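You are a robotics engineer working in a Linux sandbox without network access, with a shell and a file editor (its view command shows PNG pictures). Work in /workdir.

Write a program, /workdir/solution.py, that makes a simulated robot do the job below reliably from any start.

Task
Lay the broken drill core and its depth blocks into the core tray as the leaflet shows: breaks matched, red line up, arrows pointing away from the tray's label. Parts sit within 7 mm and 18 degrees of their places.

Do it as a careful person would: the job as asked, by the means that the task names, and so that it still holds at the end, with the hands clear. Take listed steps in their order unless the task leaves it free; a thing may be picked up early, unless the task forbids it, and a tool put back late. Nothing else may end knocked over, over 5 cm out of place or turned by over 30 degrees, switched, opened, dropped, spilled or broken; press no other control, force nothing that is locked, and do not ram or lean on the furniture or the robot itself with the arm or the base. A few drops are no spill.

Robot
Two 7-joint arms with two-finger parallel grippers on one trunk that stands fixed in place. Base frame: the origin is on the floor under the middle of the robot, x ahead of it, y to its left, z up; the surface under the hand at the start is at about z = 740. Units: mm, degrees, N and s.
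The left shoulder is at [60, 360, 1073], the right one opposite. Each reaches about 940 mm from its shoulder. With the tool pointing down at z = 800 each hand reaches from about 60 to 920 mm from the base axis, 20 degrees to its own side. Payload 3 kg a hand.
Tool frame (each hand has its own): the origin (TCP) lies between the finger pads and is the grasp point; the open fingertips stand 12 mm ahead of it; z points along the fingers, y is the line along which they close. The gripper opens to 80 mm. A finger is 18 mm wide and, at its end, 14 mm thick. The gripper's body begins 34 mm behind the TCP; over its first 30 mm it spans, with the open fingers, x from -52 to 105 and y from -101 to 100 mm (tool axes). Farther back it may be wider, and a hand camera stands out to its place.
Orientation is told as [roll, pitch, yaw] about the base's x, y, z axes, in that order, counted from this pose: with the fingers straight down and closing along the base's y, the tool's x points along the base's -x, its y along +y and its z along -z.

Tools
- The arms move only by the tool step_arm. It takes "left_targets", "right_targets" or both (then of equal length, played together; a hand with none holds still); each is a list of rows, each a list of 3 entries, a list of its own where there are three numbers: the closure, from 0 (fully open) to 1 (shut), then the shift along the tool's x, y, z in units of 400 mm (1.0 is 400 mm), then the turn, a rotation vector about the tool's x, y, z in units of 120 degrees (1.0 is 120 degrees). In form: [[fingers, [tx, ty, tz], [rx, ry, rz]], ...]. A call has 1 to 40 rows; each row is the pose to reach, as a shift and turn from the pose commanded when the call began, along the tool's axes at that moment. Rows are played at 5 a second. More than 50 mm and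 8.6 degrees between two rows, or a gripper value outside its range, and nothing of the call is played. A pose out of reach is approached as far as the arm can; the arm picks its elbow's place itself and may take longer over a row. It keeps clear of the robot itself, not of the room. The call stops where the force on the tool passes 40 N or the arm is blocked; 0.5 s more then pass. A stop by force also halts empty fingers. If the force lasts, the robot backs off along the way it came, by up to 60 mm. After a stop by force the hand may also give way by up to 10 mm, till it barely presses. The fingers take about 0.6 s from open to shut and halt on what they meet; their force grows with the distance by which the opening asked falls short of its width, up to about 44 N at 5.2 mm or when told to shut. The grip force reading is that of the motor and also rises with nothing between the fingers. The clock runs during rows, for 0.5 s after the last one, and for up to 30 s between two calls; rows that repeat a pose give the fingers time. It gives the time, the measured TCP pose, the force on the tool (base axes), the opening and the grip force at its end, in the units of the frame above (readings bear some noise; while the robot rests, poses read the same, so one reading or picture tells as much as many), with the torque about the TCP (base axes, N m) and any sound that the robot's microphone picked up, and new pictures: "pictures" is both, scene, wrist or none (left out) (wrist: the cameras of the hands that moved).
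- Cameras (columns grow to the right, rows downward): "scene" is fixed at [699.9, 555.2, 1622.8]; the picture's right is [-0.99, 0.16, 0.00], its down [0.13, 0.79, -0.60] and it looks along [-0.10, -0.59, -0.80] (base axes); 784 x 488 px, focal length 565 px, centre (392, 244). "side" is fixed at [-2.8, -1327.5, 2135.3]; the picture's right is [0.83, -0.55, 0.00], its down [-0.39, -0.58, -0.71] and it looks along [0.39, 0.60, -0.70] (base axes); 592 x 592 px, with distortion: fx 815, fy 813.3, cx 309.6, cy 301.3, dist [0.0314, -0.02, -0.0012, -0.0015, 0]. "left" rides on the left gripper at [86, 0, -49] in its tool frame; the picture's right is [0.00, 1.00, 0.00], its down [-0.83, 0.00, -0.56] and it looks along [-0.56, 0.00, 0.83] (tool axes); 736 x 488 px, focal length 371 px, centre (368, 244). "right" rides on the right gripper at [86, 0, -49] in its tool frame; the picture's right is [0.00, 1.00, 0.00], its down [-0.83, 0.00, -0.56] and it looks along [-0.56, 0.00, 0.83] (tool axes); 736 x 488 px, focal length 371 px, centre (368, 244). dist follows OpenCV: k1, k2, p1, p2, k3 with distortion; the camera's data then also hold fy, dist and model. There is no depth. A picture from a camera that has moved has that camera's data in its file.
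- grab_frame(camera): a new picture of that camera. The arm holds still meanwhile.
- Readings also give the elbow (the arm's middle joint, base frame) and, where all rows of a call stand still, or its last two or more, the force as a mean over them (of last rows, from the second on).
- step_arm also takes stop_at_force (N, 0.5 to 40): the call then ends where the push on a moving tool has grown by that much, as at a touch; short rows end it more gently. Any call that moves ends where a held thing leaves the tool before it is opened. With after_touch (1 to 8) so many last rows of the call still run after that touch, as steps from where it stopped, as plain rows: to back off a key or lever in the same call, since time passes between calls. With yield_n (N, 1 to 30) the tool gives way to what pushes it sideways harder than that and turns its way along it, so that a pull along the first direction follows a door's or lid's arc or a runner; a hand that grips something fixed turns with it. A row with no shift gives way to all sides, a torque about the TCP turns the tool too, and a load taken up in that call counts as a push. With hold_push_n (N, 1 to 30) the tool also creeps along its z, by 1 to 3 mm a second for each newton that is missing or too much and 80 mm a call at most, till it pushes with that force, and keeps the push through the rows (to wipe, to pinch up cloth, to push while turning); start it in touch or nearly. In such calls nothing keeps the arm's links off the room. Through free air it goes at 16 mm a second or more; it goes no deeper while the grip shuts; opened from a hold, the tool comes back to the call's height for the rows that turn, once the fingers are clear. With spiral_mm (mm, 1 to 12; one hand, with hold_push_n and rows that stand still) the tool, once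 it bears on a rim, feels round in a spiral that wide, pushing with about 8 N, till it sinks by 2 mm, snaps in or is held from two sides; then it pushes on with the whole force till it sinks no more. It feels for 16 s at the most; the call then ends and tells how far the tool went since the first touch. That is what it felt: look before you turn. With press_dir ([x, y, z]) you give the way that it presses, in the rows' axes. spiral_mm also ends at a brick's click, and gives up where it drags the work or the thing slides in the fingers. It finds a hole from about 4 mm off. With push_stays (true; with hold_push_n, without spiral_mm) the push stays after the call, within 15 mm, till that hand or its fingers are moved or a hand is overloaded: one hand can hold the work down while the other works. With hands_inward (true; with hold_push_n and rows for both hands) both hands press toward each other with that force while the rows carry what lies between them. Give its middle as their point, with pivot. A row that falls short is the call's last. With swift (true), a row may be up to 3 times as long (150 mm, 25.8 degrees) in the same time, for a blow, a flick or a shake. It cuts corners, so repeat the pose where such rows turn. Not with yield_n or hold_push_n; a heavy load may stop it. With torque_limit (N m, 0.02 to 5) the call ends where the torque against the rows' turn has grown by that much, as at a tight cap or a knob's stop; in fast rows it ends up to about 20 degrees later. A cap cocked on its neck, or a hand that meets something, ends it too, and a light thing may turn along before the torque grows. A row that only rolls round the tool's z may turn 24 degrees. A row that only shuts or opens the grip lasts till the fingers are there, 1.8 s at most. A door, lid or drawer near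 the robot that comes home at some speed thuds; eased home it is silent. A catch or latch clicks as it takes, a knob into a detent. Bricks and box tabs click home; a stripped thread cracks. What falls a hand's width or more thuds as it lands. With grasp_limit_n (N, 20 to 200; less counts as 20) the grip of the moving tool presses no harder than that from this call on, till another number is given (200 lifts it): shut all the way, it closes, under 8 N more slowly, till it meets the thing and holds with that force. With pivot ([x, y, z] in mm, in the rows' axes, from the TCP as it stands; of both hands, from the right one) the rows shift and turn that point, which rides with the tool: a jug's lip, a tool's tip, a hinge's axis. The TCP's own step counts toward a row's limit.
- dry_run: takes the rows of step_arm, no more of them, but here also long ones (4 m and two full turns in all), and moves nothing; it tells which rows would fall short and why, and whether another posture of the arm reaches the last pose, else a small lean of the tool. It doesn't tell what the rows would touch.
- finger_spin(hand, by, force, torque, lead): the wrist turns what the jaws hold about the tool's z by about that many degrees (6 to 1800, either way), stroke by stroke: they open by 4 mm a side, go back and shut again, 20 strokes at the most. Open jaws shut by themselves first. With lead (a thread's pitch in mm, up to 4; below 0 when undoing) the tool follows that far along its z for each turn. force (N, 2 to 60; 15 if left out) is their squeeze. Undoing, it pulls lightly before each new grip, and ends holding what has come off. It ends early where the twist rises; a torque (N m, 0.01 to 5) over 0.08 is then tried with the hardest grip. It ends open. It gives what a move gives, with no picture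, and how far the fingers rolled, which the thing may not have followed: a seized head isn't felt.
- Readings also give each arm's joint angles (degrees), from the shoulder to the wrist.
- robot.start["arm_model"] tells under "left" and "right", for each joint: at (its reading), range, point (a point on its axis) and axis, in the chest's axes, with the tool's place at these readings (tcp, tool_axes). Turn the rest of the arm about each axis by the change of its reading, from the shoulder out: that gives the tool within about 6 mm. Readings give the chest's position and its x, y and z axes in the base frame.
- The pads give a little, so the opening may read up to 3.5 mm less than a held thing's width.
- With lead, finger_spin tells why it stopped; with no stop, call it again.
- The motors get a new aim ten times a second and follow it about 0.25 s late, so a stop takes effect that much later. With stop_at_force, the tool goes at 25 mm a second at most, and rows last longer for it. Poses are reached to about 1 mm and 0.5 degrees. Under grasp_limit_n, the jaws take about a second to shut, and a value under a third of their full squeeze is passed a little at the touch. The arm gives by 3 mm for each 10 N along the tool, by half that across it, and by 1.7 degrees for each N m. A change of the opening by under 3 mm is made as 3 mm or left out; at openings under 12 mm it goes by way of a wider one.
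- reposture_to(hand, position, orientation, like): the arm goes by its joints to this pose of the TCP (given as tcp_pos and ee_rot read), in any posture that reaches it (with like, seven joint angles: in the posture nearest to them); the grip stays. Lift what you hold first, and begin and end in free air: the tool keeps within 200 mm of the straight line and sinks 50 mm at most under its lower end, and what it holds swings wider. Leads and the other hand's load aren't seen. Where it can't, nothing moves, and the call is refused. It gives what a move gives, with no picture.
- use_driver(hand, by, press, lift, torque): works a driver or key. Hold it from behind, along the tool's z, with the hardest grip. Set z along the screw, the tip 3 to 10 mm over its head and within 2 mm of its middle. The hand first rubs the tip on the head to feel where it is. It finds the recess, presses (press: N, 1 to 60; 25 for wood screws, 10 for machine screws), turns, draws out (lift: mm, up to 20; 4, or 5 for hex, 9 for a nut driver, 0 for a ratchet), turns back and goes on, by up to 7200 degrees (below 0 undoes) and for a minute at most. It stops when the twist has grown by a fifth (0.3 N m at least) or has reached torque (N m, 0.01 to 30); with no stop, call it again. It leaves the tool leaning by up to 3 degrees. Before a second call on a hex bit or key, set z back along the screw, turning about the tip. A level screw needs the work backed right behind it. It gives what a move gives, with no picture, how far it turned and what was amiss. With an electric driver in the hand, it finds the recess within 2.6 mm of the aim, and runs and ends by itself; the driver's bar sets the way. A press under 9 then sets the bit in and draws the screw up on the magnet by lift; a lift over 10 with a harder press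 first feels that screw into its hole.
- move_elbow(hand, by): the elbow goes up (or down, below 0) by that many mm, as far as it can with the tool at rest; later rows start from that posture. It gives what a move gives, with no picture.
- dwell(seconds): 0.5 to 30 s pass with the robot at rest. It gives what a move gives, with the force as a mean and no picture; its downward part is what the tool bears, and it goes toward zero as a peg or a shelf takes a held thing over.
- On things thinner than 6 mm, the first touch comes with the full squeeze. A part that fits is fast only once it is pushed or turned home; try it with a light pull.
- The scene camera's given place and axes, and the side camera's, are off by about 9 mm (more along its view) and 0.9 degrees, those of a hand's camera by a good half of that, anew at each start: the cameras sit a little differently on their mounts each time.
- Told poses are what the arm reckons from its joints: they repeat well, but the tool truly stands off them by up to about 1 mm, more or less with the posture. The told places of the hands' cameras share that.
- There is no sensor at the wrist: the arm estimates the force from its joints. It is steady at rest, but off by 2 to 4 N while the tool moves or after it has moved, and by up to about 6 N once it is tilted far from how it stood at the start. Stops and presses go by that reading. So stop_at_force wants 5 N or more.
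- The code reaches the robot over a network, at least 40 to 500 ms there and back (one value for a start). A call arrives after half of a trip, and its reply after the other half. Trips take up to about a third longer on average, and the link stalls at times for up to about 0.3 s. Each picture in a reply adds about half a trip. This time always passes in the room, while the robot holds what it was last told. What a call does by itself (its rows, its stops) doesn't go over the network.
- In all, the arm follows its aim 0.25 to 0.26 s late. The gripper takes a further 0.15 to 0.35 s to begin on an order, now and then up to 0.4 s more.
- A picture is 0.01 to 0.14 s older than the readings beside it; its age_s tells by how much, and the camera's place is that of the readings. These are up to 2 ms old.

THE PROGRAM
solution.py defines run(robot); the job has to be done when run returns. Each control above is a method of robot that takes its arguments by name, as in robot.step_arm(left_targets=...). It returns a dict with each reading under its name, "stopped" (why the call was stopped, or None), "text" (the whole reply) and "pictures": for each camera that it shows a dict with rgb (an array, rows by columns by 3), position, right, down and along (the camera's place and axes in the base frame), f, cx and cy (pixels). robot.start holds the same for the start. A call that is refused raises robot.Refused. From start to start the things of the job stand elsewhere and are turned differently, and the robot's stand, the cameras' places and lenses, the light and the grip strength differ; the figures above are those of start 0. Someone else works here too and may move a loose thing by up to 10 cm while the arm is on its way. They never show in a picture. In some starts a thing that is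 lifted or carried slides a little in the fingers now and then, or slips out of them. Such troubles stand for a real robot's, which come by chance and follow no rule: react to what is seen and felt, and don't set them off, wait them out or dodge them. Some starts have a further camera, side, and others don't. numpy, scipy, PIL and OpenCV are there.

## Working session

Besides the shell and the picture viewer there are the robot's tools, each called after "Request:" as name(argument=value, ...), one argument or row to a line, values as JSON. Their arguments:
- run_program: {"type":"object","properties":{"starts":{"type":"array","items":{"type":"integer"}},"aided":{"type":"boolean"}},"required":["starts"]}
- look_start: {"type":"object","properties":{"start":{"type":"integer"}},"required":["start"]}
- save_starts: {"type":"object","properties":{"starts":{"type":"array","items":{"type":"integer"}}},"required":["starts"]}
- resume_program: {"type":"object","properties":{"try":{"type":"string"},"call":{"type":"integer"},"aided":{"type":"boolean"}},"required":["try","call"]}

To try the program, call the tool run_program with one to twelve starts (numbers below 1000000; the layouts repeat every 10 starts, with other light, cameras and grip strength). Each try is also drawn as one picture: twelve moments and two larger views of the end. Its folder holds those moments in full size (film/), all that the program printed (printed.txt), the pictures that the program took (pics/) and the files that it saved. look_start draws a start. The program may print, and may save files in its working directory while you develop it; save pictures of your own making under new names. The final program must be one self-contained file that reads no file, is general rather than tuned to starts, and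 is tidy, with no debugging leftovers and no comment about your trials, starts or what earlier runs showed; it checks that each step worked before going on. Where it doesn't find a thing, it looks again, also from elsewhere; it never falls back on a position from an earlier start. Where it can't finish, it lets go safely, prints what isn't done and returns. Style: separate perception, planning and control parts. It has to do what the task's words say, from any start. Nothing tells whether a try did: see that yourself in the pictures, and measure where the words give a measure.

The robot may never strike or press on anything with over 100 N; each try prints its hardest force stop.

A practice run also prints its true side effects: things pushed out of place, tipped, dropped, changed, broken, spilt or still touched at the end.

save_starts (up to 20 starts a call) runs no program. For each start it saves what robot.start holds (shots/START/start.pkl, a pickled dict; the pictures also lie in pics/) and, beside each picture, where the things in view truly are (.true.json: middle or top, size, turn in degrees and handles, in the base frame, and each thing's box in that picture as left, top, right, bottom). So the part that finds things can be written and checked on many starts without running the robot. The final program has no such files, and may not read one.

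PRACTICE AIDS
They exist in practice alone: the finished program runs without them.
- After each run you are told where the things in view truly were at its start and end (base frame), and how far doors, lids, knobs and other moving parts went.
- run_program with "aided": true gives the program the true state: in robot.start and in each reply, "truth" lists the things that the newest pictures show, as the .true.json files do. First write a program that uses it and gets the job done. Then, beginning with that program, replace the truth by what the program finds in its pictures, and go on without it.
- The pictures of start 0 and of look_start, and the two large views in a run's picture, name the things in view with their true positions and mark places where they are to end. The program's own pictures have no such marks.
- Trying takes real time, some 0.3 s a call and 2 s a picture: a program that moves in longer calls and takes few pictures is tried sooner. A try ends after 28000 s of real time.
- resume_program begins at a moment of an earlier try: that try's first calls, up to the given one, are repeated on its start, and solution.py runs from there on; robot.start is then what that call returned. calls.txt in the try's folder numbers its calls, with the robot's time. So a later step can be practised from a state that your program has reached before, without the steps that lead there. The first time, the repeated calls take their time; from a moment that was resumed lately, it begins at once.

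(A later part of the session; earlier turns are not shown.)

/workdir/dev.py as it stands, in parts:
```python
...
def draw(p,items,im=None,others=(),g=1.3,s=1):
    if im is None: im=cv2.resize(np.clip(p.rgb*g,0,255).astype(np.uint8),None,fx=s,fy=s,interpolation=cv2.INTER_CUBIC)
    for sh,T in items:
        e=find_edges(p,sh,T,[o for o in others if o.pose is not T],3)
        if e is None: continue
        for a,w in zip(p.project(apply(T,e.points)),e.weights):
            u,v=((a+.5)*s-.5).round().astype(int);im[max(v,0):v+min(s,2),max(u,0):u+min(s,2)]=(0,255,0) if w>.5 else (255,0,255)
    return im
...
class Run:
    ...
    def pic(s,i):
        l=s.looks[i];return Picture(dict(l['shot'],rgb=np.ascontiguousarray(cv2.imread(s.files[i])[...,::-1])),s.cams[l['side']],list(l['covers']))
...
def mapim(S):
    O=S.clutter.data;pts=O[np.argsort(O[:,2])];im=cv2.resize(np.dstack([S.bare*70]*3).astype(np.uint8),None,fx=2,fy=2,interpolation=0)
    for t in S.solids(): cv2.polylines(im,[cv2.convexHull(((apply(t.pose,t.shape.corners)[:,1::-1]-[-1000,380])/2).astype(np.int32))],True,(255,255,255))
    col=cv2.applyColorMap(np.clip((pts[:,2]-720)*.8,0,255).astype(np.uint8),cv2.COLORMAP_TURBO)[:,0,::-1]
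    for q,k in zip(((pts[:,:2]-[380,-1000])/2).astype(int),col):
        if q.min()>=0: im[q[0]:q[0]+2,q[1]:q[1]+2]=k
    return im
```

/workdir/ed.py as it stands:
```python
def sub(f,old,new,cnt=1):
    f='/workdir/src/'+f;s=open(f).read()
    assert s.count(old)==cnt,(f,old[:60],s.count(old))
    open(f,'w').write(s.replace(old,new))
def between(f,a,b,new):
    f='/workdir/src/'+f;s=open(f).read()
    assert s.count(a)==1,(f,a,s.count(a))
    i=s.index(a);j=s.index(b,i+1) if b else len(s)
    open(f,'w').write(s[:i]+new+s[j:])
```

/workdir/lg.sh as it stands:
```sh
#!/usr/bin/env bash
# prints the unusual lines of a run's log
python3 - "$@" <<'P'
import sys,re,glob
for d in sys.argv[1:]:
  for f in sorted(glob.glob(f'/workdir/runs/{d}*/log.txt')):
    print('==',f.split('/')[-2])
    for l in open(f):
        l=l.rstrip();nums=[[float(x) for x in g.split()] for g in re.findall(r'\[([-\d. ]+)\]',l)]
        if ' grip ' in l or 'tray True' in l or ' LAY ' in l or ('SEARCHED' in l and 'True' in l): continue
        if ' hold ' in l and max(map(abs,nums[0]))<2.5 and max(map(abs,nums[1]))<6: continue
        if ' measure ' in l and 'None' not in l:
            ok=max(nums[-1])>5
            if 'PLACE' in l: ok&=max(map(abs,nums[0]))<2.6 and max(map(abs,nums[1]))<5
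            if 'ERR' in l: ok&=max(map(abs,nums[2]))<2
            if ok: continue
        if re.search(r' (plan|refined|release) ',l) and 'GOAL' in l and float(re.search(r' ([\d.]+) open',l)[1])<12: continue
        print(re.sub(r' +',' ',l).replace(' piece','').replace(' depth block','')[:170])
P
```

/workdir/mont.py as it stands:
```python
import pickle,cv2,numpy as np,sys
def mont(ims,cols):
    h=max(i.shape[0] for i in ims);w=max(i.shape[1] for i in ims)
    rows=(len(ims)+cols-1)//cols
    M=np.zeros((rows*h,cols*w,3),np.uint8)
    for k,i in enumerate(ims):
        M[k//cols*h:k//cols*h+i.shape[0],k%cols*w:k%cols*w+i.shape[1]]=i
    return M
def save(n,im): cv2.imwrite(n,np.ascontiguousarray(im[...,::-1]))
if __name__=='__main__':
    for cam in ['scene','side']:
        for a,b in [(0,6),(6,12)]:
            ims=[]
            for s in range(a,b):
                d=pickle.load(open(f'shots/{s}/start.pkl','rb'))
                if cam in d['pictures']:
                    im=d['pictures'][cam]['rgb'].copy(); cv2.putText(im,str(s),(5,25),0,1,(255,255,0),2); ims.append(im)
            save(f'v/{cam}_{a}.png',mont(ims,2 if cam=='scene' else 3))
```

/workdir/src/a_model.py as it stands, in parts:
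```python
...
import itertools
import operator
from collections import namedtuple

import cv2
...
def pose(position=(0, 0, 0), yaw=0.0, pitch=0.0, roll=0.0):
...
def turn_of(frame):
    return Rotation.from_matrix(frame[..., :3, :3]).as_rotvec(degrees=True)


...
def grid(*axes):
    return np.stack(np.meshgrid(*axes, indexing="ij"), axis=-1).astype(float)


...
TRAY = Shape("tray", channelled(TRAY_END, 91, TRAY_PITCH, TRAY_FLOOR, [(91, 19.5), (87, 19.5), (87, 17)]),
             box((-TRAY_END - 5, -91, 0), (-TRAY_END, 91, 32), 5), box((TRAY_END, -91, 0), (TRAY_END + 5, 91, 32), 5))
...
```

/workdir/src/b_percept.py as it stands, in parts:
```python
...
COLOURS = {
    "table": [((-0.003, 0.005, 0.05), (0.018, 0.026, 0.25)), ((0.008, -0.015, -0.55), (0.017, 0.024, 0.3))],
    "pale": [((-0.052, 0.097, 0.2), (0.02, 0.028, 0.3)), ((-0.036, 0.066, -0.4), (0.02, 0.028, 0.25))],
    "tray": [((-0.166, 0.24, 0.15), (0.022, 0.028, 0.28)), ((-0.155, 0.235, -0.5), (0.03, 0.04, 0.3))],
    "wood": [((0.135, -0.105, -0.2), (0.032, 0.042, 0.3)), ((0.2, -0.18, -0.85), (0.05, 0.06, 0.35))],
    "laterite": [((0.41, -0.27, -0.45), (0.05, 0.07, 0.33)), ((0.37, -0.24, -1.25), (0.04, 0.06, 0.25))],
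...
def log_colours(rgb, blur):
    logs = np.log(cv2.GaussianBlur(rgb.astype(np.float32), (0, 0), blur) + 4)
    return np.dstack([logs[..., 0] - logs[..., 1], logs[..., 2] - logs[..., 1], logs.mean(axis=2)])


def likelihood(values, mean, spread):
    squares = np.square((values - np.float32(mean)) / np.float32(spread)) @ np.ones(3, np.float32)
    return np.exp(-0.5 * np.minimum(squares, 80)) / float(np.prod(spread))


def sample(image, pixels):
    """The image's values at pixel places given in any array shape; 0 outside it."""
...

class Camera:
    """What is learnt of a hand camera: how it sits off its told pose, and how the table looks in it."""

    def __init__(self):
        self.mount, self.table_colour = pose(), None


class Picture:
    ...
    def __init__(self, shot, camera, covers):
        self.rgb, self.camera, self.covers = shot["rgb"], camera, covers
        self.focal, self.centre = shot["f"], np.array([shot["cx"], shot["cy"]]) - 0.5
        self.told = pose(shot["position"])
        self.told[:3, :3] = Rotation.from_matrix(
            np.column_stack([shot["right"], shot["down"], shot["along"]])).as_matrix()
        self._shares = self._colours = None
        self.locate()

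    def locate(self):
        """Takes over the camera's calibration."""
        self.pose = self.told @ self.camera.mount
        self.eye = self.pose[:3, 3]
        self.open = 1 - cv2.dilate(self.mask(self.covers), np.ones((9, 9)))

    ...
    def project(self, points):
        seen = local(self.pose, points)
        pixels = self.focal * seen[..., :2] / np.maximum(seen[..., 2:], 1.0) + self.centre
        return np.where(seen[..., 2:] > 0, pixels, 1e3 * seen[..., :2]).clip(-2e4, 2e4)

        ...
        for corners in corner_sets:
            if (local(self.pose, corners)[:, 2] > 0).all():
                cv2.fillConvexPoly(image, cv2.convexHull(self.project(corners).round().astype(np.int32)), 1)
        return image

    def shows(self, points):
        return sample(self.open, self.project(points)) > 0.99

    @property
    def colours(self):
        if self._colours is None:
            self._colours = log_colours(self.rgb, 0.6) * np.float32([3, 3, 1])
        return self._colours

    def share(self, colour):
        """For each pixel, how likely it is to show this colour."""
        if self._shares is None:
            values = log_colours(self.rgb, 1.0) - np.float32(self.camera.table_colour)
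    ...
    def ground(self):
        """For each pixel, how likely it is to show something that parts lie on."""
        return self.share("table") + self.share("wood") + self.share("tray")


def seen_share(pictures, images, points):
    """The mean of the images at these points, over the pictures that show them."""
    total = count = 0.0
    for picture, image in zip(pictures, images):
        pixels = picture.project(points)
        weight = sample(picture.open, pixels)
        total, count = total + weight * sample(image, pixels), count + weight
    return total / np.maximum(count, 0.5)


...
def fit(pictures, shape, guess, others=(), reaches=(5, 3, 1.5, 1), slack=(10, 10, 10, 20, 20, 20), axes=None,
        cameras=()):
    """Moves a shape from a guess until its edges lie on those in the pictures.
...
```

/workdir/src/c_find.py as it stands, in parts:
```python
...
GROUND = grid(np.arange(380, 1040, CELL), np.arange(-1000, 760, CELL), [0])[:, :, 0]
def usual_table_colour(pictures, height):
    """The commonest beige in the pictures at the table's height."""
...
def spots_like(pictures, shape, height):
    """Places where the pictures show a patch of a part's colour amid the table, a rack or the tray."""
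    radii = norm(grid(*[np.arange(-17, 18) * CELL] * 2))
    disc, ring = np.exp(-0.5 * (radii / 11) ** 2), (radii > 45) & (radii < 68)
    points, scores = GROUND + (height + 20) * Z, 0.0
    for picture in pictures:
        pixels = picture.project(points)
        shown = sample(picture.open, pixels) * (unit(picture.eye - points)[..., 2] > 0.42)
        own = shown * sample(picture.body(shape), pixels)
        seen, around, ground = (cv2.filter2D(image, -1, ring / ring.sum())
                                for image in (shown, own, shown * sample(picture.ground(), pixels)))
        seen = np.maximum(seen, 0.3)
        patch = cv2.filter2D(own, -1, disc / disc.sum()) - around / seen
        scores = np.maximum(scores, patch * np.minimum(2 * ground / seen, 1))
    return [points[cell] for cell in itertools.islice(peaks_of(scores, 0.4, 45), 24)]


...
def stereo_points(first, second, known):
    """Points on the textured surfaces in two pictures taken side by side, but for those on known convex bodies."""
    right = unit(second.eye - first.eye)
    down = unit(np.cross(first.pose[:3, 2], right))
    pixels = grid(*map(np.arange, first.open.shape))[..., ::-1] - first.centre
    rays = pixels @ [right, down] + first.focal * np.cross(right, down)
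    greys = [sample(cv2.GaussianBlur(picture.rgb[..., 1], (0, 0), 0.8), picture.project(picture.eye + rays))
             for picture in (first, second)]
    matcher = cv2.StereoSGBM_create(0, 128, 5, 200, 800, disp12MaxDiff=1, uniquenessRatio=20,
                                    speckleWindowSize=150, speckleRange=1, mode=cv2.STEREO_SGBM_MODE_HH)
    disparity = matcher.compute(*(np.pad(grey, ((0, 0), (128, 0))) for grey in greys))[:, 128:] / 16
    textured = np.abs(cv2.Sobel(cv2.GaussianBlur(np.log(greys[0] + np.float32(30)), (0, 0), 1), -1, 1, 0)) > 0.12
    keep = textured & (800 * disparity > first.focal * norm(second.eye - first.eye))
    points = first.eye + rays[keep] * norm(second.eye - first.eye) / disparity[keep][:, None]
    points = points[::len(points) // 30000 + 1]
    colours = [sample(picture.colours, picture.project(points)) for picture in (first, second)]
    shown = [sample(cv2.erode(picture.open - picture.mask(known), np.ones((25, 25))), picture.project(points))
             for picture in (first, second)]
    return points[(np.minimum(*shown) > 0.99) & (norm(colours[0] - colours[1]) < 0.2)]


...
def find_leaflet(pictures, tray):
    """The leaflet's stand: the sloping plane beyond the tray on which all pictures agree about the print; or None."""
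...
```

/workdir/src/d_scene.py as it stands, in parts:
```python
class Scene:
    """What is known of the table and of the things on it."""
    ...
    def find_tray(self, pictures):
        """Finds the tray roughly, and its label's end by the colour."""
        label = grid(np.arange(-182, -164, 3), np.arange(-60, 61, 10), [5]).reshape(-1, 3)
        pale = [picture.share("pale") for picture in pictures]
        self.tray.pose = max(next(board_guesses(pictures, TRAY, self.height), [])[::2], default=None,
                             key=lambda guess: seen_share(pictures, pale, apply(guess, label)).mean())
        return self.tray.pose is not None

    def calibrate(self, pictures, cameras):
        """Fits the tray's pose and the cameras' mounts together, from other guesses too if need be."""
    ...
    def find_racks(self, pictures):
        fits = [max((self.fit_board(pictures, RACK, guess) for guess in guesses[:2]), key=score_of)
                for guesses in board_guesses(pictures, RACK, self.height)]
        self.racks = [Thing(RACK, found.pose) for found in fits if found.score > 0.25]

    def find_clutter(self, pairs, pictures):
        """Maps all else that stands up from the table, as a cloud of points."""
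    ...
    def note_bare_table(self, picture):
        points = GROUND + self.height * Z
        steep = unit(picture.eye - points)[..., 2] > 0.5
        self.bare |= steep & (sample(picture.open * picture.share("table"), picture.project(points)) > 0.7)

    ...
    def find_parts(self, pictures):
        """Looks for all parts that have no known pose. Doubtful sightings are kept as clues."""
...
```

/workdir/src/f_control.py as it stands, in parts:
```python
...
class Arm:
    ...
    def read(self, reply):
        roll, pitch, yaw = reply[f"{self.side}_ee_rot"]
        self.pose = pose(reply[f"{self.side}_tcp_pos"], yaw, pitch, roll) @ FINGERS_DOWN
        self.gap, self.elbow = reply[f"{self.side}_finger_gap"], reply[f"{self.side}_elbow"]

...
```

Request:
run_program(
  starts=[10,12,13,15,16,17,18,19],
  aided=true,
)

```text
start 10: the program ran to its end; ended at 799 s after 345 calls; force stops 0; side effects: none; picture: runs/014_start10/film.png
truly, at the start (base frame, mm): yellow depth block middle [546.0, -277.0, 760.0], turned -91.0 degrees; short laterite piece middle [527.0, -506.0, 758.0], turned -99.0 degrees; long laterite piece middle [551.0, 123.0, 758.0], turned -102.0 degrees; short sandstone piece middle [874.0, 223.0, 758.0], turned 43.0 degrees; long sandstone piece middle [707.0, -614.0, 766.0], turned -91.0 degrees; green depth block middle [561.0, -435.0, 760.0], turned -51.0 degrees; long marl piece middle [632.0, 121.0, 766.0], turned -90.0 degrees; short marl piece middle [906.0, -618.0, 758.0], turned -39.0 degrees; long limestone piece middle [639.0, -620.0, 766.0], turned 89.0 degrees; short limestone piece middle [648.0, 249.0, 758.0], turned 63.0 degrees; red depth block middle [553.0, -97.0, 760.0], turned 167.0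 degrees; short basalt piece middle [708.0, -491.0, 766.0], turned -91.0 degrees; long basalt piece middle [700.0, 6.0, 766.0], turned -90.0 degrees; short granite piece middle [897.0, 88.0, 758.0], turned 178.0 degrees; long granite piece middle [567.0, -618.0, 758.0], turned -57.0 degrees; white depth block middle [564.0, -161.0, 760.0], turned 83.0 degrees
truly, at the end (base frame, mm): yellow depth block middle [773.0, -117.0, 765.0], turned 90.0 degrees; short laterite piece middle [773.0, -160.0, 763.0], turned -90.0 degrees; long laterite piece middle [774.0, -229.0, 763.0], turned -90.0 degrees; short sandstone piece middle [774.0, -299.0, 763.0], turned -90.0 degrees; long sandstone piece middle [773.0, -363.0, 763.0], turned -90.0 degrees; green depth block middle [715.0, -118.0, 765.0], turned 90.0 degrees; long marl piece middle [715.0, -175.0, 763.0], turned -90.0 degrees; short marl piece middle [715.0, -241.0, 763.0], turned -90.0 degrees; long limestone piece middle [716.0, -313.0, 763.0], turned -90.0 degrees; short limestone piece middle [715.0, -379.0, 763.0], turned -90.0 degrees; red depth block middle [658.0, -116.0, 765.0], turned -89.0 degrees; short basalt piece middle [656.0, -158.0, 763.0], turned -90.0 degrees; long basalt piece middle [657.0, -221.0, 763.0], turned -90.0 degrees; short granite piece middle [657.0, -282.0, 763.0], turned -90.0 degrees; long granite piece middle [657.0, -350.0, 763.0], turned -90.0 degrees; white depth block middle [657.0, -403.0, 765.0], turned 90.0 degrees

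start 12: the program ran to its end; ended at 834 s after 317 calls; force stops 0; side effects: none; picture: runs/014_start12/film.png
truly, at the start (base frame, mm): yellow depth block middle [583.0, -143.0, 760.0], turned -170.0 degrees; short laterite piece middle [654.0, -594.0, 758.0], turned -168.0 degrees; long laterite piece middle [554.0, 113.0, 758.0], turned -68.0 degrees; short sandstone piece middle [850.0, 179.0, 758.0], turned -175.0 degrees; long sandstone piece middle [700.0, -469.0, 766.0], turned -90.0 degrees; green depth block middle [535.0, -2.0, 760.0], turned 164.0 degrees; long marl piece middle [550.0, 235.0, 758.0], turned -13.0 degrees; short marl piece middle [550.0, -336.0, 758.0], turned -122.0 degrees; long limestone piece middle [551.0, -436.0, 758.0], turned -173.0 degrees; short limestone piece middle [848.0, 369.0, 758.0], turned -54.0 degrees; red depth block middle [541.0, -202.0, 760.0], turned 148.0 degrees; short basalt piece middle [700.0, -347.0, 766.0], turned -90.0 degrees; long basalt piece middle [700.0, 156.0, 766.0], turned -90.0 degrees; short granite piece middle [768.0, 290.0, 766.0], turned 90.0 degrees; long granite piece middle [548.0, -532.0, 758.0], turned -175.0 degrees; white depth block middle [586.0, -83.0, 760.0], turned -100.0 degrees
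truly, at the end (base frame, mm): yellow depth block middle [773.0, 34.0, 765.0], turned -90.0 degrees; short laterite piece middle [772.0, -10.0, 763.0], turned -90.0 degrees; long laterite piece middle [774.0, -79.0, 763.0], turned -90.0 degrees; short sandstone piece middle [773.0, -149.0, 763.0], turned -90.0 degrees; long sandstone piece middle [773.0, -213.0, 763.0], turned -90.0 degrees; green depth block middle [715.0, 35.0, 765.0], turned -90.0 degrees; long marl piece middle [715.0, -26.0, 763.0], turned -90.0 degrees; short marl piece middle [714.0, -90.0, 763.0], turned -90.0 degrees; long limestone piece middle [715.0, -163.0, 763.0], turned -89.0 degrees; short limestone piece middle [715.0, -229.0, 763.0], turned -90.0 degrees; red depth block middle [658.0, 34.0, 765.0], turned -90.0 degrees; short basalt piece middle [656.0, -8.0, 763.0], turned -90.0 degrees; long basalt piece middle [657.0, -72.0, 763.0], turned -90.0 degrees; short granite piece middle [657.0, -133.0, 763.0], turned -90.0 degrees; long granite piece middle [657.0, -199.0, 763.0], turned -89.0 degrees; white depth block middle [657.0, -252.0, 765.0], turned -90.0 degrees

start 13: the program ran to its end; ended at 869 s after 348 calls; force stops 0; side effects: none; picture: runs/014_start13/film.png
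truly, at the start (base frame, mm): yellow depth block middle [588.0, -174.0, 760.0], turned 167.0 degrees; short laterite piece middle [905.0, -544.0, 758.0], turned -172.0 degrees; long laterite piece middle [749.0, 337.0, 758.0], turned 142.0 degrees; short sandstone piece middle [635.0, -16.0, 758.0], turned -107.0 degrees; long sandstone piece middle [750.0, -519.0, 766.0], turned -90.0 degrees; green depth block middle [607.0, 122.0, 760.0], turned 31.0 degrees; long marl piece middle [682.0, 221.0, 766.0], turned -90.0 degrees; short marl piece middle [818.0, -539.0, 766.0], turned -90.0 degrees; long limestone piece middle [666.0, -654.0, 758.0], turned -28.0 degrees; short limestone piece middle [601.0, 245.0, 758.0], turned 179.0 degrees; red depth block middle [622.0, -286.0, 760.0], turned 164.0 degrees; short basalt piece middle [750.0, -397.0, 766.0], turned -90.0 degrees; long basalt piece middle [750.0, 106.0, 766.0], turned -90.0 degrees; short granite piece middle [915.0, 209.0, 758.0], turned -78.0 degrees; long granite piece middle [607.0, -423.0, 758.0], turned 71.0 degrees; white depth block middle [593.0, -100.0, 760.0], turned 134.0 degrees
truly, at the end (base frame, mm): yellow depth block middle [823.0, -16.0, 765.0], turned -89.0 degrees; short laterite piece middle [824.0, -59.0, 763.0], turned -90.0 degrees; long laterite piece middle [824.0, -128.0, 763.0], turned -90.0 degrees; short sandstone piece middle [823.0, -199.0, 763.0], turned -90.0 degrees; long sandstone piece middle [824.0, -263.0, 763.0], turned -90.0 degrees; green depth block middle [765.0, -18.0, 765.0], turned -90.0 degrees; long marl piece middle [765.0, -75.0, 763.0], turned -90.0 degrees; short marl piece middle [766.0, -141.0, 763.0], turned -90.0 degrees; long limestone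 piece middle [766.0, -212.0, 763.0], turned -90.0 degrees; short limestone piece middle [766.0, -279.0, 763.0], turned -90.0 degrees; red depth block middle [707.0, -18.0, 765.0], turned -91.0 degrees; short basalt piece middle [707.0, -57.0, 763.0], turned -90.0 degrees; long basalt piece middle [707.0, -123.0, 763.0], turned -90.0 degrees; short granite piece middle [707.0, -182.0, 763.0], turned -90.0 degrees; long granite piece middle [707.0, -249.0, 763.0], turned -90.0 degrees; white depth block middle [708.0, -302.0, 765.0], turned -90.0 degrees

start 15: the program ran to its end; ended at 349 s after 166 calls; force stops 0; side effects: none; picture: runs/014_start15/film.png
truly, at the start (base frame, mm): yellow depth block middle [566.0, -201.0, 760.0], turned -7.0 degrees; short laterite piece middle [581.0, -748.0, 758.0], turned -174.0 degrees; long laterite piece middle [895.0, 81.0, 758.0], turned 19.0 degrees; short sandstone piece middle [557.0, -74.0, 758.0], turned 178.0 degrees; long sandstone piece middle [700.0, -619.0, 766.0], turned -90.0 degrees; green depth block middle [570.0, -151.0, 760.0], turned 103.0 degrees; long marl piece middle [632.0, 121.0, 766.0], turned -90.0 degrees; short marl piece middle [892.0, -640.0, 758.0], turned 95.0 degrees; long limestone piece middle [632.0, -626.0, 766.0], turned 90.0 degrees; short limestone piece middle [900.0, 192.0, 758.0], turned 58.0 degrees; red depth block middle [562.0, -656.0, 760.0], turned -104.0 degrees; short basalt piece middle [700.0, -497.0, 766.0], turned -90.0 degrees; long basalt piece middle [570.0, 162.0, 758.0], turned 65.0 degrees; short granite piece middle [652.0, 250.0, 758.0], turned 33.0 degrees; long granite piece middle [555.0, -531.0, 758.0], turned 121.0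 degrees; white depth block middle [559.0, 79.0, 760.0], turned -66.0 degrees
truly, at the end (base frame, mm): yellow depth block middle [566.0, -201.0, 760.0], turned -7.0 degrees; short laterite piece middle [581.0, -748.0, 758.0], turned -174.0 degrees; long laterite piece middle [895.0, 81.0, 758.0], turned 19.0 degrees; short sandstone piece middle [557.0, -74.0, 758.0], turned 178.0 degrees; long sandstone piece middle [700.0, -619.0, 766.0], turned -90.0 degrees; green depth block middle [570.0, -151.0, 760.0], turned 103.0 degrees; long marl piece middle [632.0, 121.0, 766.0], turned -90.0 degrees; short marl piece middle [892.0, -640.0, 758.0], turned 95.0 degrees; long limestone piece middle [632.0, -626.0, 766.0], turned 90.0 degrees; short limestone piece middle [900.0, 192.0, 758.0], turned 58.0 degrees; red depth block middle [562.0, -656.0, 760.0], turned -104.0 degrees; short basalt piece middle [700.0, -497.0, 766.0], turned -90.0 degrees; long basalt piece middle [570.0, 162.0, 758.0], turned 65.0 degrees; short granite piece middle [652.0, 250.0, 758.0], turned 33.0 degrees; long granite piece middle [555.0, -531.0, 758.0], turned 121.0 degrees; white depth block middle [559.0, 79.0, 760.0], turned -66.0 degrees
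Not done: the yellow depth block is not at its place in the tray.
Not done: the short laterite piece is not at its place in the tray.
Not done: the long laterite piece is not at its place in the tray.
Not done: the short sandstone piece is not at its place in the tray.
Not done: the long sandstone piece is not at its place in the tray.
Not done: the green depth block is not at its place in the tray.
Not done: the long marl piece is not at its place in the tray.
Not done: the short marl piece is not at its place in the tray.
Not done: the long limestone piece is not at its place in the tray.
Not done: the short limestone piece is not at its place in the tray.
Not done: the red depth block is not at its place in the tray.
Not done: the short basalt piece is not at its place in the tray.
Not done: the long basalt piece is not at its place in the tray.
Not done: the short granite piece is not at its place in the tray.
Not done: the long granite piece is not at its place in the tray.
Not done: the white depth block is not at its place in the tray.

start 16: the simulator could not run this start; take another

start 17: the simulator could not run this start; take another

start 18: the simulator could not run this start; take another

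start 19: the simulator could not run this start; take another
```

```bash
cd /workdir; ls runs | grep 014; df -h /workdir | tail -1; du -sh runs; free -m | head -2; ./lg.sh 014 | head -100
```

```text
014_start10
014_start12
014_start13
014_start15
014_start16
014_start17
014_start18
014_start19
/dev/vda        252G  2.7G   79G   4% /
1.1G	runs
               total        used        free      shared  buff/cache   available
Mem:            3984         354        3580          13         270        3630
== 014_start10
 54 90 survey True [ 714.8 -260.5 740.1][-90. -0. 0.] 2 racks, leaflet [ -0. 108.8 -0. ] missing ['long limestone'] 747s
 57 96 FOUND long limestone [ 638.3 -620.7 766.1][88.6 0. 1.5] ERR [-0.7 0.3 0.1] -0
 95 188 plan short sandstone left 20.1 open 44 lift 0.0 REST [540. -12. 758.1][ 0. -0. 0.] 5.6s
146 318 ! stopped in row 5 (right hand): the held thing left the tool; the commanded pose is now the []
147 319 short right [ 587.3 -380.5 829.3] yaw -28 tilt 0 lean 0 aim [ 714.5 -117.8 833.1] yaw 90 tilt 0 lean -0
150 323 FOUND green [ 572.3 -407.9 760.1][140.6 0. -0. ] ERR [-0.7 -0.9 0.1] 1
173 375 plan short marl right 14.6 open 44 lift 3.5 GOAL 0.5s
176 383 refined short marl right 13.4 open 44 lift 5.5 GOAL 0.0s
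198 436 hold [ 1.5 0.2 -3.9][ 0.3 -0.4 -0.4] ERR [-0.3 -0.8 1.1] 1 tilt 1
202 444 plan short limestone left 16.8 open 44 lift 0.0 REST [ 556. -240. 758.1][ 0. -0. 0.] 8.9s
259 590 ! stopped in row 5 (right hand): the held thing left the tool; the commanded pose is now the []
262 596 FOUND short basalt [ 709.2 -486.9 766.1][-90.5 -0. -16.9] ERR [ 0.1 -0.8 0.1] -0 tilt 16
284 647 plan short granite left 20.7 open 44 lift 0.0 REST [ 552. -240. 758.1][180. -0. 0.] 1.3s
304 704 unwind left [143.5, 52.1, -159.3, 161.5, 17.2, 69.7, -29.7] [1.8, -50.6, -14.7, 162.0, -12.3, 68.1, -3.3]
339 782 INSPECT
343 791 measure short basalt PLACE [-0. -0.9 0. ][0.1 0. 0.4] ERR [-0. -0.1 0.1] 0 scores [5. 5. 5. 3. 2.4 0. ]
345 799 END real 1398s
== 014_start12
 51 101 survey True [ 714.9 -109.5 740.6][-89.9 0. 0. ] 2 racks, leaflet [ 0.1 108.8 -0. ] missing [] 740s
 93 215 plan short sandstone left 20.9 open 44 lift 0.0 REST [ 532. -124. 758.6][-135. -0. 0.] 5.2s
193 487 plan short limestone left 16.6 open 44 lift 0.0 REST [552. 24. 758.6][180. -0. 0.] 5.2s
311 812 INSPECT
315 823 measure green PLACE [-4.4 0.5 -2.1][ 0. 7. -2.6] ERR [ 0.4 1.7 -1.5] 0 scores [6.7 3.7 7.1 6.5 4. 1.7 4.6 6.5]
315 823 measure red PLACE [-2.8 0.9 -0.4][0.7 6.2 5.4] ERR [-0.2 1.1 0.3] 1 scores [4.7 4.9 5.4 4.9 4.5 1.3 3.3 4.9]
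315 823 measure short basalt PLACE [ 0.1 -0.2 -0. ][ 0.2 -0. 1.2] ERR [0.8 0.2 0.6] 0 scores [4.3 4.3 4.3 1.9 3.2 3.2]
317 834 short right [ 341.5 -432.2 1057.4] yaw 0 tilt 0 lean 0 aim [ 340. -430. 1060.] yaw 0 tilt 0 lean 0
317 834 END real 1386s
== 014_start13
 52 94 survey True [ 765.1 -159.4 739.7][-89.9 0.1 0. ] 2 racks, leaflet [ 0.3 108.8 -0.1] missing ['short marl'] 739s
 54 97 FOUND short marl [ 818.2 -540.5 765.7][-89.4 0. 0.1] ERR [ 0.1 0.2 -0.3] 1
 66 129 plan short laterite right 17.1 open 44 lift 3.5 GOAL 1.0s
 68 137 refined short laterite right 16.4 open 44 lift 3.5 GOAL 0.0s
 80 168 plan long laterite left 21.2 open 44 lift 0.0 REST [592. 48. 757.7][ 0. -0. 0.] 6.3s
141 328 measure green [605.4 121.4 756.8][30.6 0.2 0.1] ERR [-1.6 -0.6 -3.2] -0 scores [7.5 7.5 7.8 7.5 5.2 5.4 6.5 7.8]
150 351 measure green PLACE [ 2.9 0.3 -0.1][-0.1 -0. -0. ] ERR [ 0.7 -0.6 -0.3] 0 scores [7.1 8.6 8.6]
234 565 measure short basalt PLACE [-0.7 0.2 -0. ][-0.3 -0. -0.4] ERR [ 0.4 0.1 -0.3] -0 scores [4.5 4.6 4.6 4.2 2.5 4.2]
249 603 plan short granite left 25.9 open 44 lift 0.0 REST [ 604. -188. 757.7][ 0. -0. 0.] 1.2s
251 609 refined short granite left 10.9 open 44 lift 0.0 REST [ 604. -188. 757.7][ 0. -0. 0.] 0.0s
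270 657 plan short granite right 92.6 open 44 lift 0.0 REST [ 604. -244. 757.7][ 0. -0. -90.] 8.8s
281 692 plan short granite right 62.5 open 44 lift 0.0 REST [ 604. -244. 757.7][ 0. -0. -54.] 7.6s
293 724 plan short granite right 27.5 open 44 lift 1.4 REST [ 604. -244. 757.7][ 0. -0. -18.] 2.5s
340 845 INSPECT
343 853 measure short granite PLACE [0.4 0.1 0.1][ 0. -0. 1.5] ERR [ 0.4 -0.7 -0.3] 0 scores [4.7 4.6 4.6 2.2 2.6 0. ]
345 858 measure green PLACE [-1.5 3.1 -2.9][-0.5 6. 4.8] ERR [ 3.4 2.1 -3.1] -0 scores [6.3 6.6 6.7 6.5 4.3 2.5 3.4 7. ]
345 858 measure short basalt PLACE [-0.1 0.1 -0. ][-0. -0.1 -0.6] ERR [ 0.5 -0.4 -0.3] 0 scores [4.5 4.5 4.5 2.8 3. 0. ]
348 869 END real 1461s
== 014_start15
 55 99 survey False [ 716. -256. 740.][-90. 0. 0.] 0 racks, leaflet None missing ['yellow', 'short laterite', 'long laterite', 'short sandstone', 'long sandstone', 'green
109 225 survey False [ 716. -256. 740.][-90. 0. 0.] 0 racks, leaflet None missing ['yellow', 'short laterite', 'long laterite', 'short sandstone', 'long sandstone', 'gree
166 348 survey False [ 716. -256. 740.][-90. 0. 0.] 0 racks, leaflet None missing ['yellow', 'short laterite', 'long laterite', 'short sandstone', 'long sandstone', 'gree
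166 348 END real 888s
== 014_start16
== 014_start17
== 014_start18
== 014_start19
```

```bash
cd /workdir && sed -n '/^25[0-9] /p;/^26[0-9] /p;/^270 /p' runs/014_start13/log.txt | cut -c1-170; cat runs/014_start16/printed.txt | tail -3; ls runs/014_start16; cat > t19.py <<'E'
from dev import *
R=Run('014_start15');low=[R.pic(i) for i in range(6,20)];cams=list(R.cams.values());print([c.table_colour for c in cams])
T=R.looks[10]['scene']['tray']
f=fit(low,TRAY,T,reaches=(16,12,8,5,3,2,1,1),slack=(20,20,4,.05,.05,5),cameras=cams);print(f.score,f.count,f.pose[:3,3],[(c.mount[:3,3],turn_of(c.mount)) for c in cams])
ims=[cv2.resize(draw(low[i],[(TRAY,f.pose)],g=1,s=2),None,fx=.4,fy=.4,interpolation=cv2.INTER_AREA) for i in (0,1,2,7,8,9)]
cv2.imwrite('v/a.png',np.vstack([np.hstack(ims[i:i+2]) for i in range(0,len(ims),2)])[...,::-1])
E
python t19.py
```

```text
251   609    measure short granite piece [915.7 204.7 757.7][-77.8   0.   -0.8] ERR [ 0.1 -1.5 -0.3] 0 scores [10.1 10.1 10.1]
251   609   refined short granite piece left 10.9 open 44 lift 0.0 REST [ 604.  -188.   757.7][ 0. -0.  0.] 0.0s
253   616    grip l 0 gap 35.6 [908.9 215.2 768.5] yaw -85 tilt 29 lean 22 F [-0.9 -0.7  0.1]
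258   628    hold [-2.4 -0.2  0.9][ 0.2 -0.2  0.1] ERR [-1.3 -0.1  0.7] 0 tilt 1
258   628    tray True [ 765.5 -159.6  739.7][-89.7   0.    0. ]
260   634    grip l 44 gap 43.6 [ 594.5 -192.3  767.7] yaw -8 tilt 30 lean 23 F [1.5 0.7 1.9]
262   636    measure short granite piece [ 607.2 -187.4  757.7][-0.6 -0.  -0.7] ERR [ 1.3  0.6 -0.3] -1 scores [8.2 8.3 8.3]
262   636   plan short granite piece right 1.2 open 44 lift 2.2 GOAL 0.2s
270   657    measure short granite piece [ 597.6 -239.   757.7][  48.6    0.  -125.6] ERR [-0.4  0.8 -0.3] -0 tilt 126 scores [-0.   0.  10.8  6.3  9.7]
270   657   plan short granite piece right 92.6 open 44 lift 0.0 REST [ 604.  -244.   757.7][  0.  -0. -90.] 8.8s
log.txt
pics
printed.txt
solution.py
[array([ 0.12, -0.24,  4.84], dtype=float32), array([ 0.11, -0.15,  4.93], dtype=float32)]
0.5464395534259913 5077 [ 714.85 -259.79  740.41] [(array([-2.33, -1.64,  6.92]), array([ 0.22, -0.66,  0.13])), (array([ 0.15, -1.93,  0.75]), array([-0.16, -0.18,  0.16]))]
```

View /workdir/v/a.png

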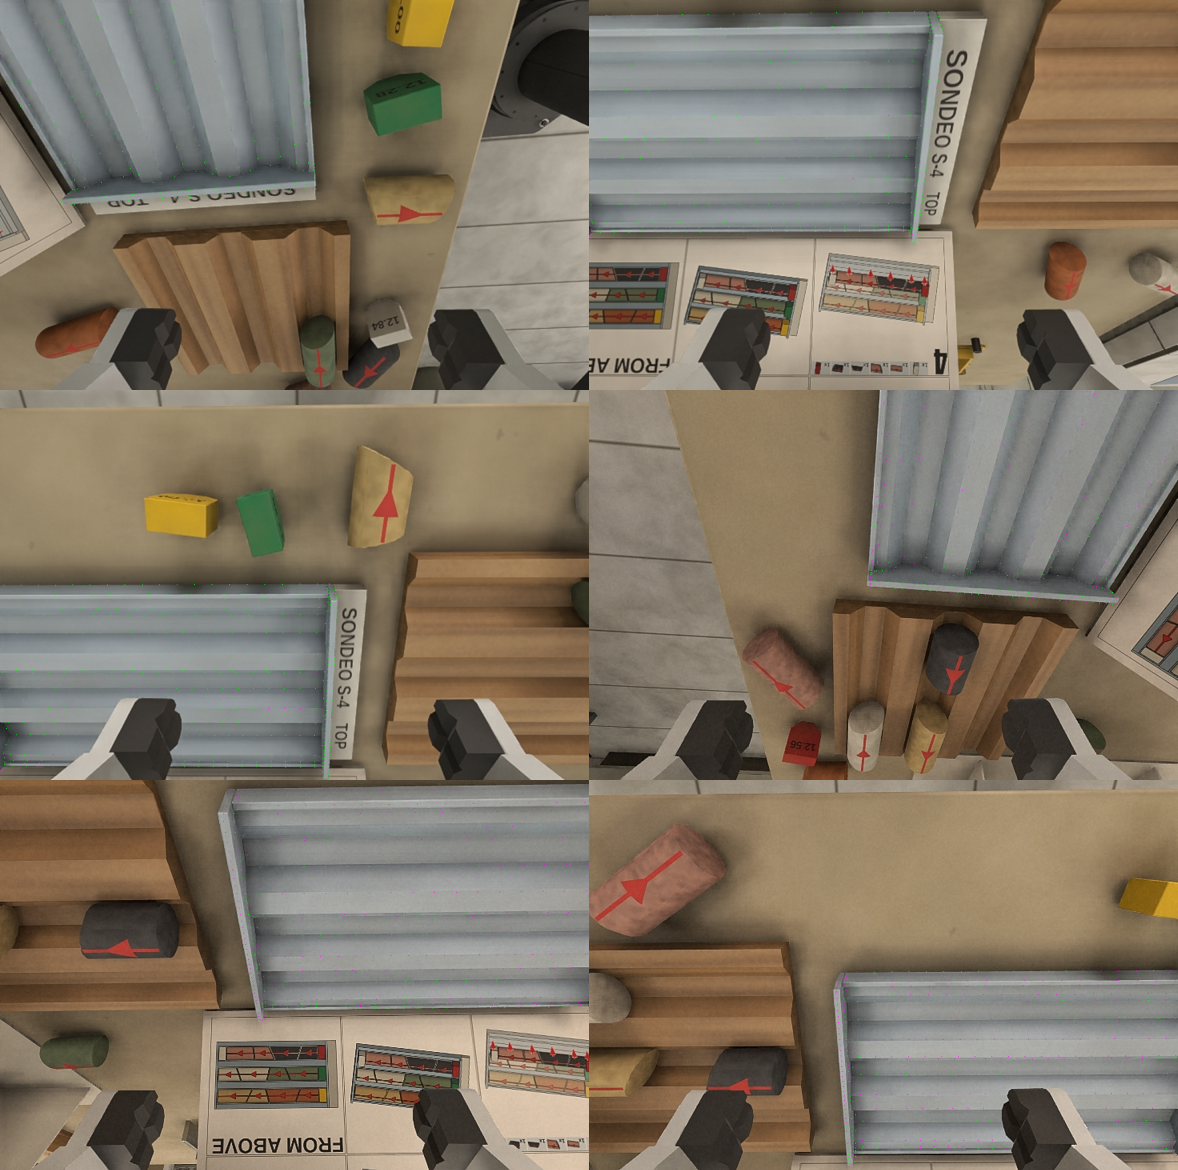

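```bash
cd /workdir && dmesg 2>/dev/null | grep -i "killed process" | tail -4 | cut -c1-160; python - <<'E'
from ed import *
between('c_find.py',"def usual_table_colour","def ground_map",'''def usual_table_colour(pictures, height):
    """The table's colour in a camera: that which best explains the commonest colours in its pictures."""
    points = GROUND[::2, ::2].reshape(-1, 3) + height * Z
    colours = np.concatenate([sample(log_colours(picture.rgb, 1.5), picture.project(points))[picture.shows(points)]
                              for picture in pictures])
    tints, casts = cKDTree(colours[:, :2]), grid(np.arange(-0.1, 0.3, 0.01), np.arange(-0.4, 0, 0.01)).reshape(-1, 2)
    counts = [tints.query_ball_point(casts + COLOURS[name][0][0][:2], 0.025, return_length=True)
              for name in ("table", "pale", "tray", "wood")]
    middle = casts[np.sqrt(counts).sum(axis=0).argmax()]
    for _ in range(3):
        middle = np.median(colours[tints.query_ball_point(middle[:2], 0.03)], axis=0)
    return middle


''')
E
cat > t20.py <<'E'
from dev import *
for d in sorted(glob.glob('runs/*/state.pkl')):
    R=Run(os.path.dirname(d));H=[R.pic(i) for i in range(6)]
    print(R.dir,*[(c.table_colour,usual_table_colour([p for p in H if p.camera is c],740)-c.table_colour) for c in R.cams.values()])
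E
python t20.py | sed 's/array//g;s/, dtype=float32//g'
cat > t21.py <<'E'
# offline survey with memory and time
from dev import *
import resource
def mem(tag): print(tag,'%.0fs peak %d MB'%(time.process_time(),resource.getrusage(0).ru_maxrss/1024),end='; ')
def survey(name,verbose=True):
    R=Run(name)
    for c in R.cams.values(): c.mount=pose()
    high=[R.pic(i) for i in range(6)];low=[R.pic(i) for i in range(6,20)];cameras=list(R.cams.values());S=Scene();m=mem if verbose else (lambda t:0);m('load')
    for c in cameras: c.table_colour=usual_table_colour([p for p in high if p.camera is c],740)
    S.find_tray(high);m('tray');ok=S.calibrate(low,cameras);m('cal %s'%ok)
    for p in high+low: p.locate();S.note_bare_table(p)
    S.leaflet=find_leaflet(high[::2]+low,S.tray.pose);m('leaf');S.find_racks(high[::2]+low);m('racks');S.find_parts(high[::2]+low);m('parts')
    S.find_clutter(zip(high[::2],high[1::2]),high+low);mem('clutter');print([p.name for p in S.parts if p.pose is None])
    return R,S
if __name__=='__main__':
    R,S=survey(sys.argv[1]);cv2.imwrite(sys.argv[2],mapim(S)[...,::-1])
E
python t21.py 014_start15 v/m1.png
```

```text
load 1s peak 147 MB; tray 5s peak 264 MB; cal True 12s peak 434 MB; leaf 15s peak 535 MB; racks 15s peak 535 MB; parts 48s peak 709 MB; clutter 49s peak 943 MB; []Traceback (most recent call last):
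  File "/workdir/t20.py", line 3, in <module>
    R=Run(os.path.dirname(d));H=[R.pic(i) for i in range(6)]
                                 ~~~~~^^^
  File "/workdir/dev.py", line 50, in pic
    l=s.looks[i];return Picture(dict(l['shot'],rgb=np.ascontiguousarray(cv2.imread(s.files[i])[...,::-1])),s.cams[l['side']],list(l['covers']))
      ~~~~~~~^^^
IndexError: list index out of range
```

```bash
cd /workdir && python - <<'E'
from ed import *
between('b_percept.py',"    @property\n    def colours(self):","def seen_share",'''    @functools.lru_cache(maxsize=4)
    def colours(self):
        return log_colours(self.rgb, 0.6) * np.float32([3, 3, 1])

    @functools.cached_property
    def maps(self):
        """The packed maps of how likely each pixel is to show each colour, or any ground that parts lie on."""
        values = log_colours(self.rgb, 1.0) - np.float32(self.camera.table_colour)
        odds = {name: sum(likelihood(values, *entry) for entry in entries) for name, entries in COLOURS.items()}
        total = sum(odds.values()) + 0.3
        odds["ground"] = odds["table"] + odds["wood"] + odds["tray"]
        return {name: packed(odd / total) for name, odd in odds.items()}

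    def share(self, colour):
        return unpacked(self.maps[colour]).reshape(self.open.shape)

    def body(self, shape):
        """For each pixel, how likely it is to show a thing like this, with its red mark if it has one."""
        key = "marked " + shape.colour if len(shape.mark_edges) else shape.colour
        if key not in self.maps:
            own = self.share(shape.colour)
            marked = own + np.minimum(self.share("red"), cv2.dilate(own, np.ones((51, 51))))
            self.maps[key] = packed(cv2.morphologyEx(marked, cv2.MORPH_CLOSE, np.ones((7, 7))))
        return self.share(key)


''')
sub('b_percept.py',"        self._shares = self._colours = None\n","")
sub('b_percept.py',"class Camera:",'''def packed(shares):
    """An image of values from 0 to 1 in little memory."""
    return zlib.compress((shares * 50).round().astype(np.uint8), 1)


@functools.lru_cache(maxsize=16)
def unpacked(data):
    return np.frombuffer(zlib.decompress(data), np.uint8) / np.float32(50)


class Camera:''')
sub('a_model.py',"import operator\n","import operator\nimport zlib\n")
import re
for f in ('b_percept.py','c_find.py','d_scene.py'):
    s=open('src/'+f).read();s=s.replace('picture.ground()','picture.share("ground")');s=re.sub(r'picture\.colours\b(?!\()','picture.colours()',s);open('src/'+f,'w').write(s)
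sub('c_find.py',",\n                                    speckleWindowSize=150, speckleRange=1, mode=cv2.STEREO_SGBM_MODE_HH)",",\n                                    speckleWindowSize=150, speckleRange=1)")
E
sed -i "s/for d in sorted(glob.glob('runs\/\*\/state.pkl')):/for d in sorted(glob.glob('runs\/01[1-9]*\/state.pkl')):/" t20.py; python t20.py | sed 's/array//g;s/, dtype=float32//g' & python t21.py 014_start15 v/m2.png; wait; python -c "
import cv2,numpy as np
cv2.imwrite('v/a.png',np.vstack([cv2.imread('v/m1.png'),cv2.imread('v/m2.png')]))"
```

```text
runs/011_start4 (([ 0.13, -0.2 ,  4.85]), ([ 0.,  0., -0.])) (([ 0.09, -0.12,  4.88]), ([ 0.,  0., -0.]))
runs/012_start1 (([ 0.09, -0.19,  4.8 ]), ([ 0., -0.,  0.])) (([ 0.08, -0.2 ,  4.78]), ([-0.,  0., -0.]))
runs/012_start4 (([ 0.13, -0.2 ,  4.85]), ([ 0.,  0., -0.])) (([ 0.09, -0.12,  4.87]), ([ 0.,  0., -0.]))
runs/012_start9 (([ 0.03, -0.16,  4.75]), ([-0.,  0.,  0.])) (([ 0.11, -0.22,  4.74]), ([ 0.,  0., -0.]))
runs/014_start10 (([ 0.1 , -0.17,  4.72]), ([-0.,  0., -0.])) (([ 0.08, -0.16,  4.9 ]), ([0., 0., 0.]))
runs/014_start12 (([ 0.12, -0.17,  4.73]), ([ 0.,  0., -0.])) (([ 0.14, -0.19,  4.89]), ([ 0., -0., -0.]))
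runs/014_start13 (([ 0.14, -0.22,  4.75]), ([-0.  ,  0.  ,  0.01])) (([ 0.08, -0.17,  4.78]), ([-0.,  0., -0.]))
runs/014_start15 (([ 0.12, -0.24,  4.84]), ([ 0.  , -0.  , -0.08])) (([ 0.11, -0.15,  4.93]), ([ 0.05, -0.11, -0.11]))
load 1s peak 147 MB; tray 3s peak 227 MB; cal True 8s peak 231 MB; leaf 11s peak 287 MB; racks 12s peak 287 MB; parts 59s peak 287 MB; clutter 60s peak 287 MB; []
```

View /workdir/v/a.png

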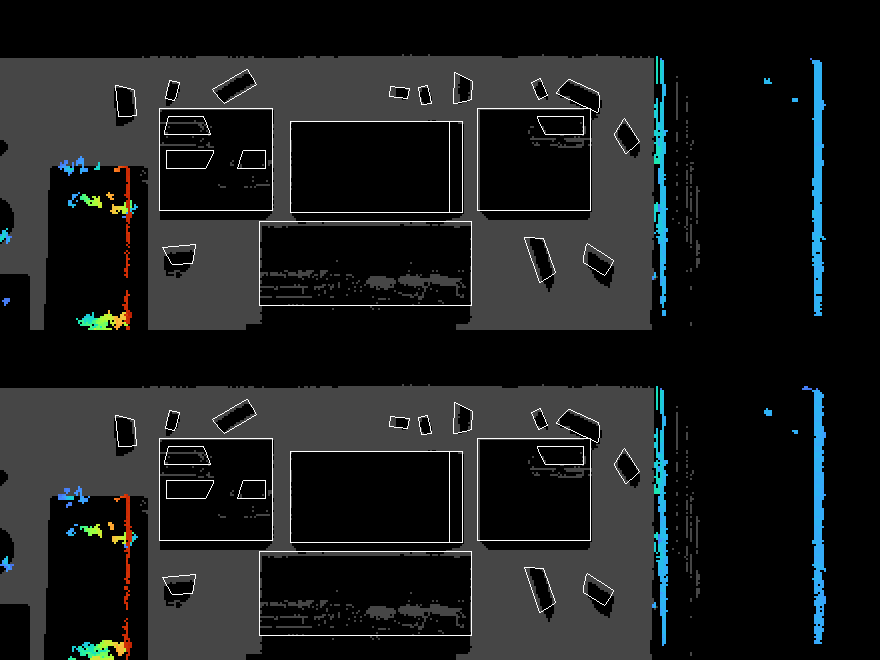

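```bash
cd /workdir && cat > t22.py <<'E'
from dev import *
R=Run('014_start15');ims=[R.pic(i).rgb for i in (2,4,17,19)]
ims=[cv2.resize(i,None,fx=.75,fy=.75,interpolation=cv2.INTER_AREA) for i in ims]
cv2.imwrite('v/a.png',np.vstack([np.hstack(ims[i:i+2]) for i in range(0,len(ims),2)])[...,::-1])
E
python t22.py
```

```text
(no output)
```

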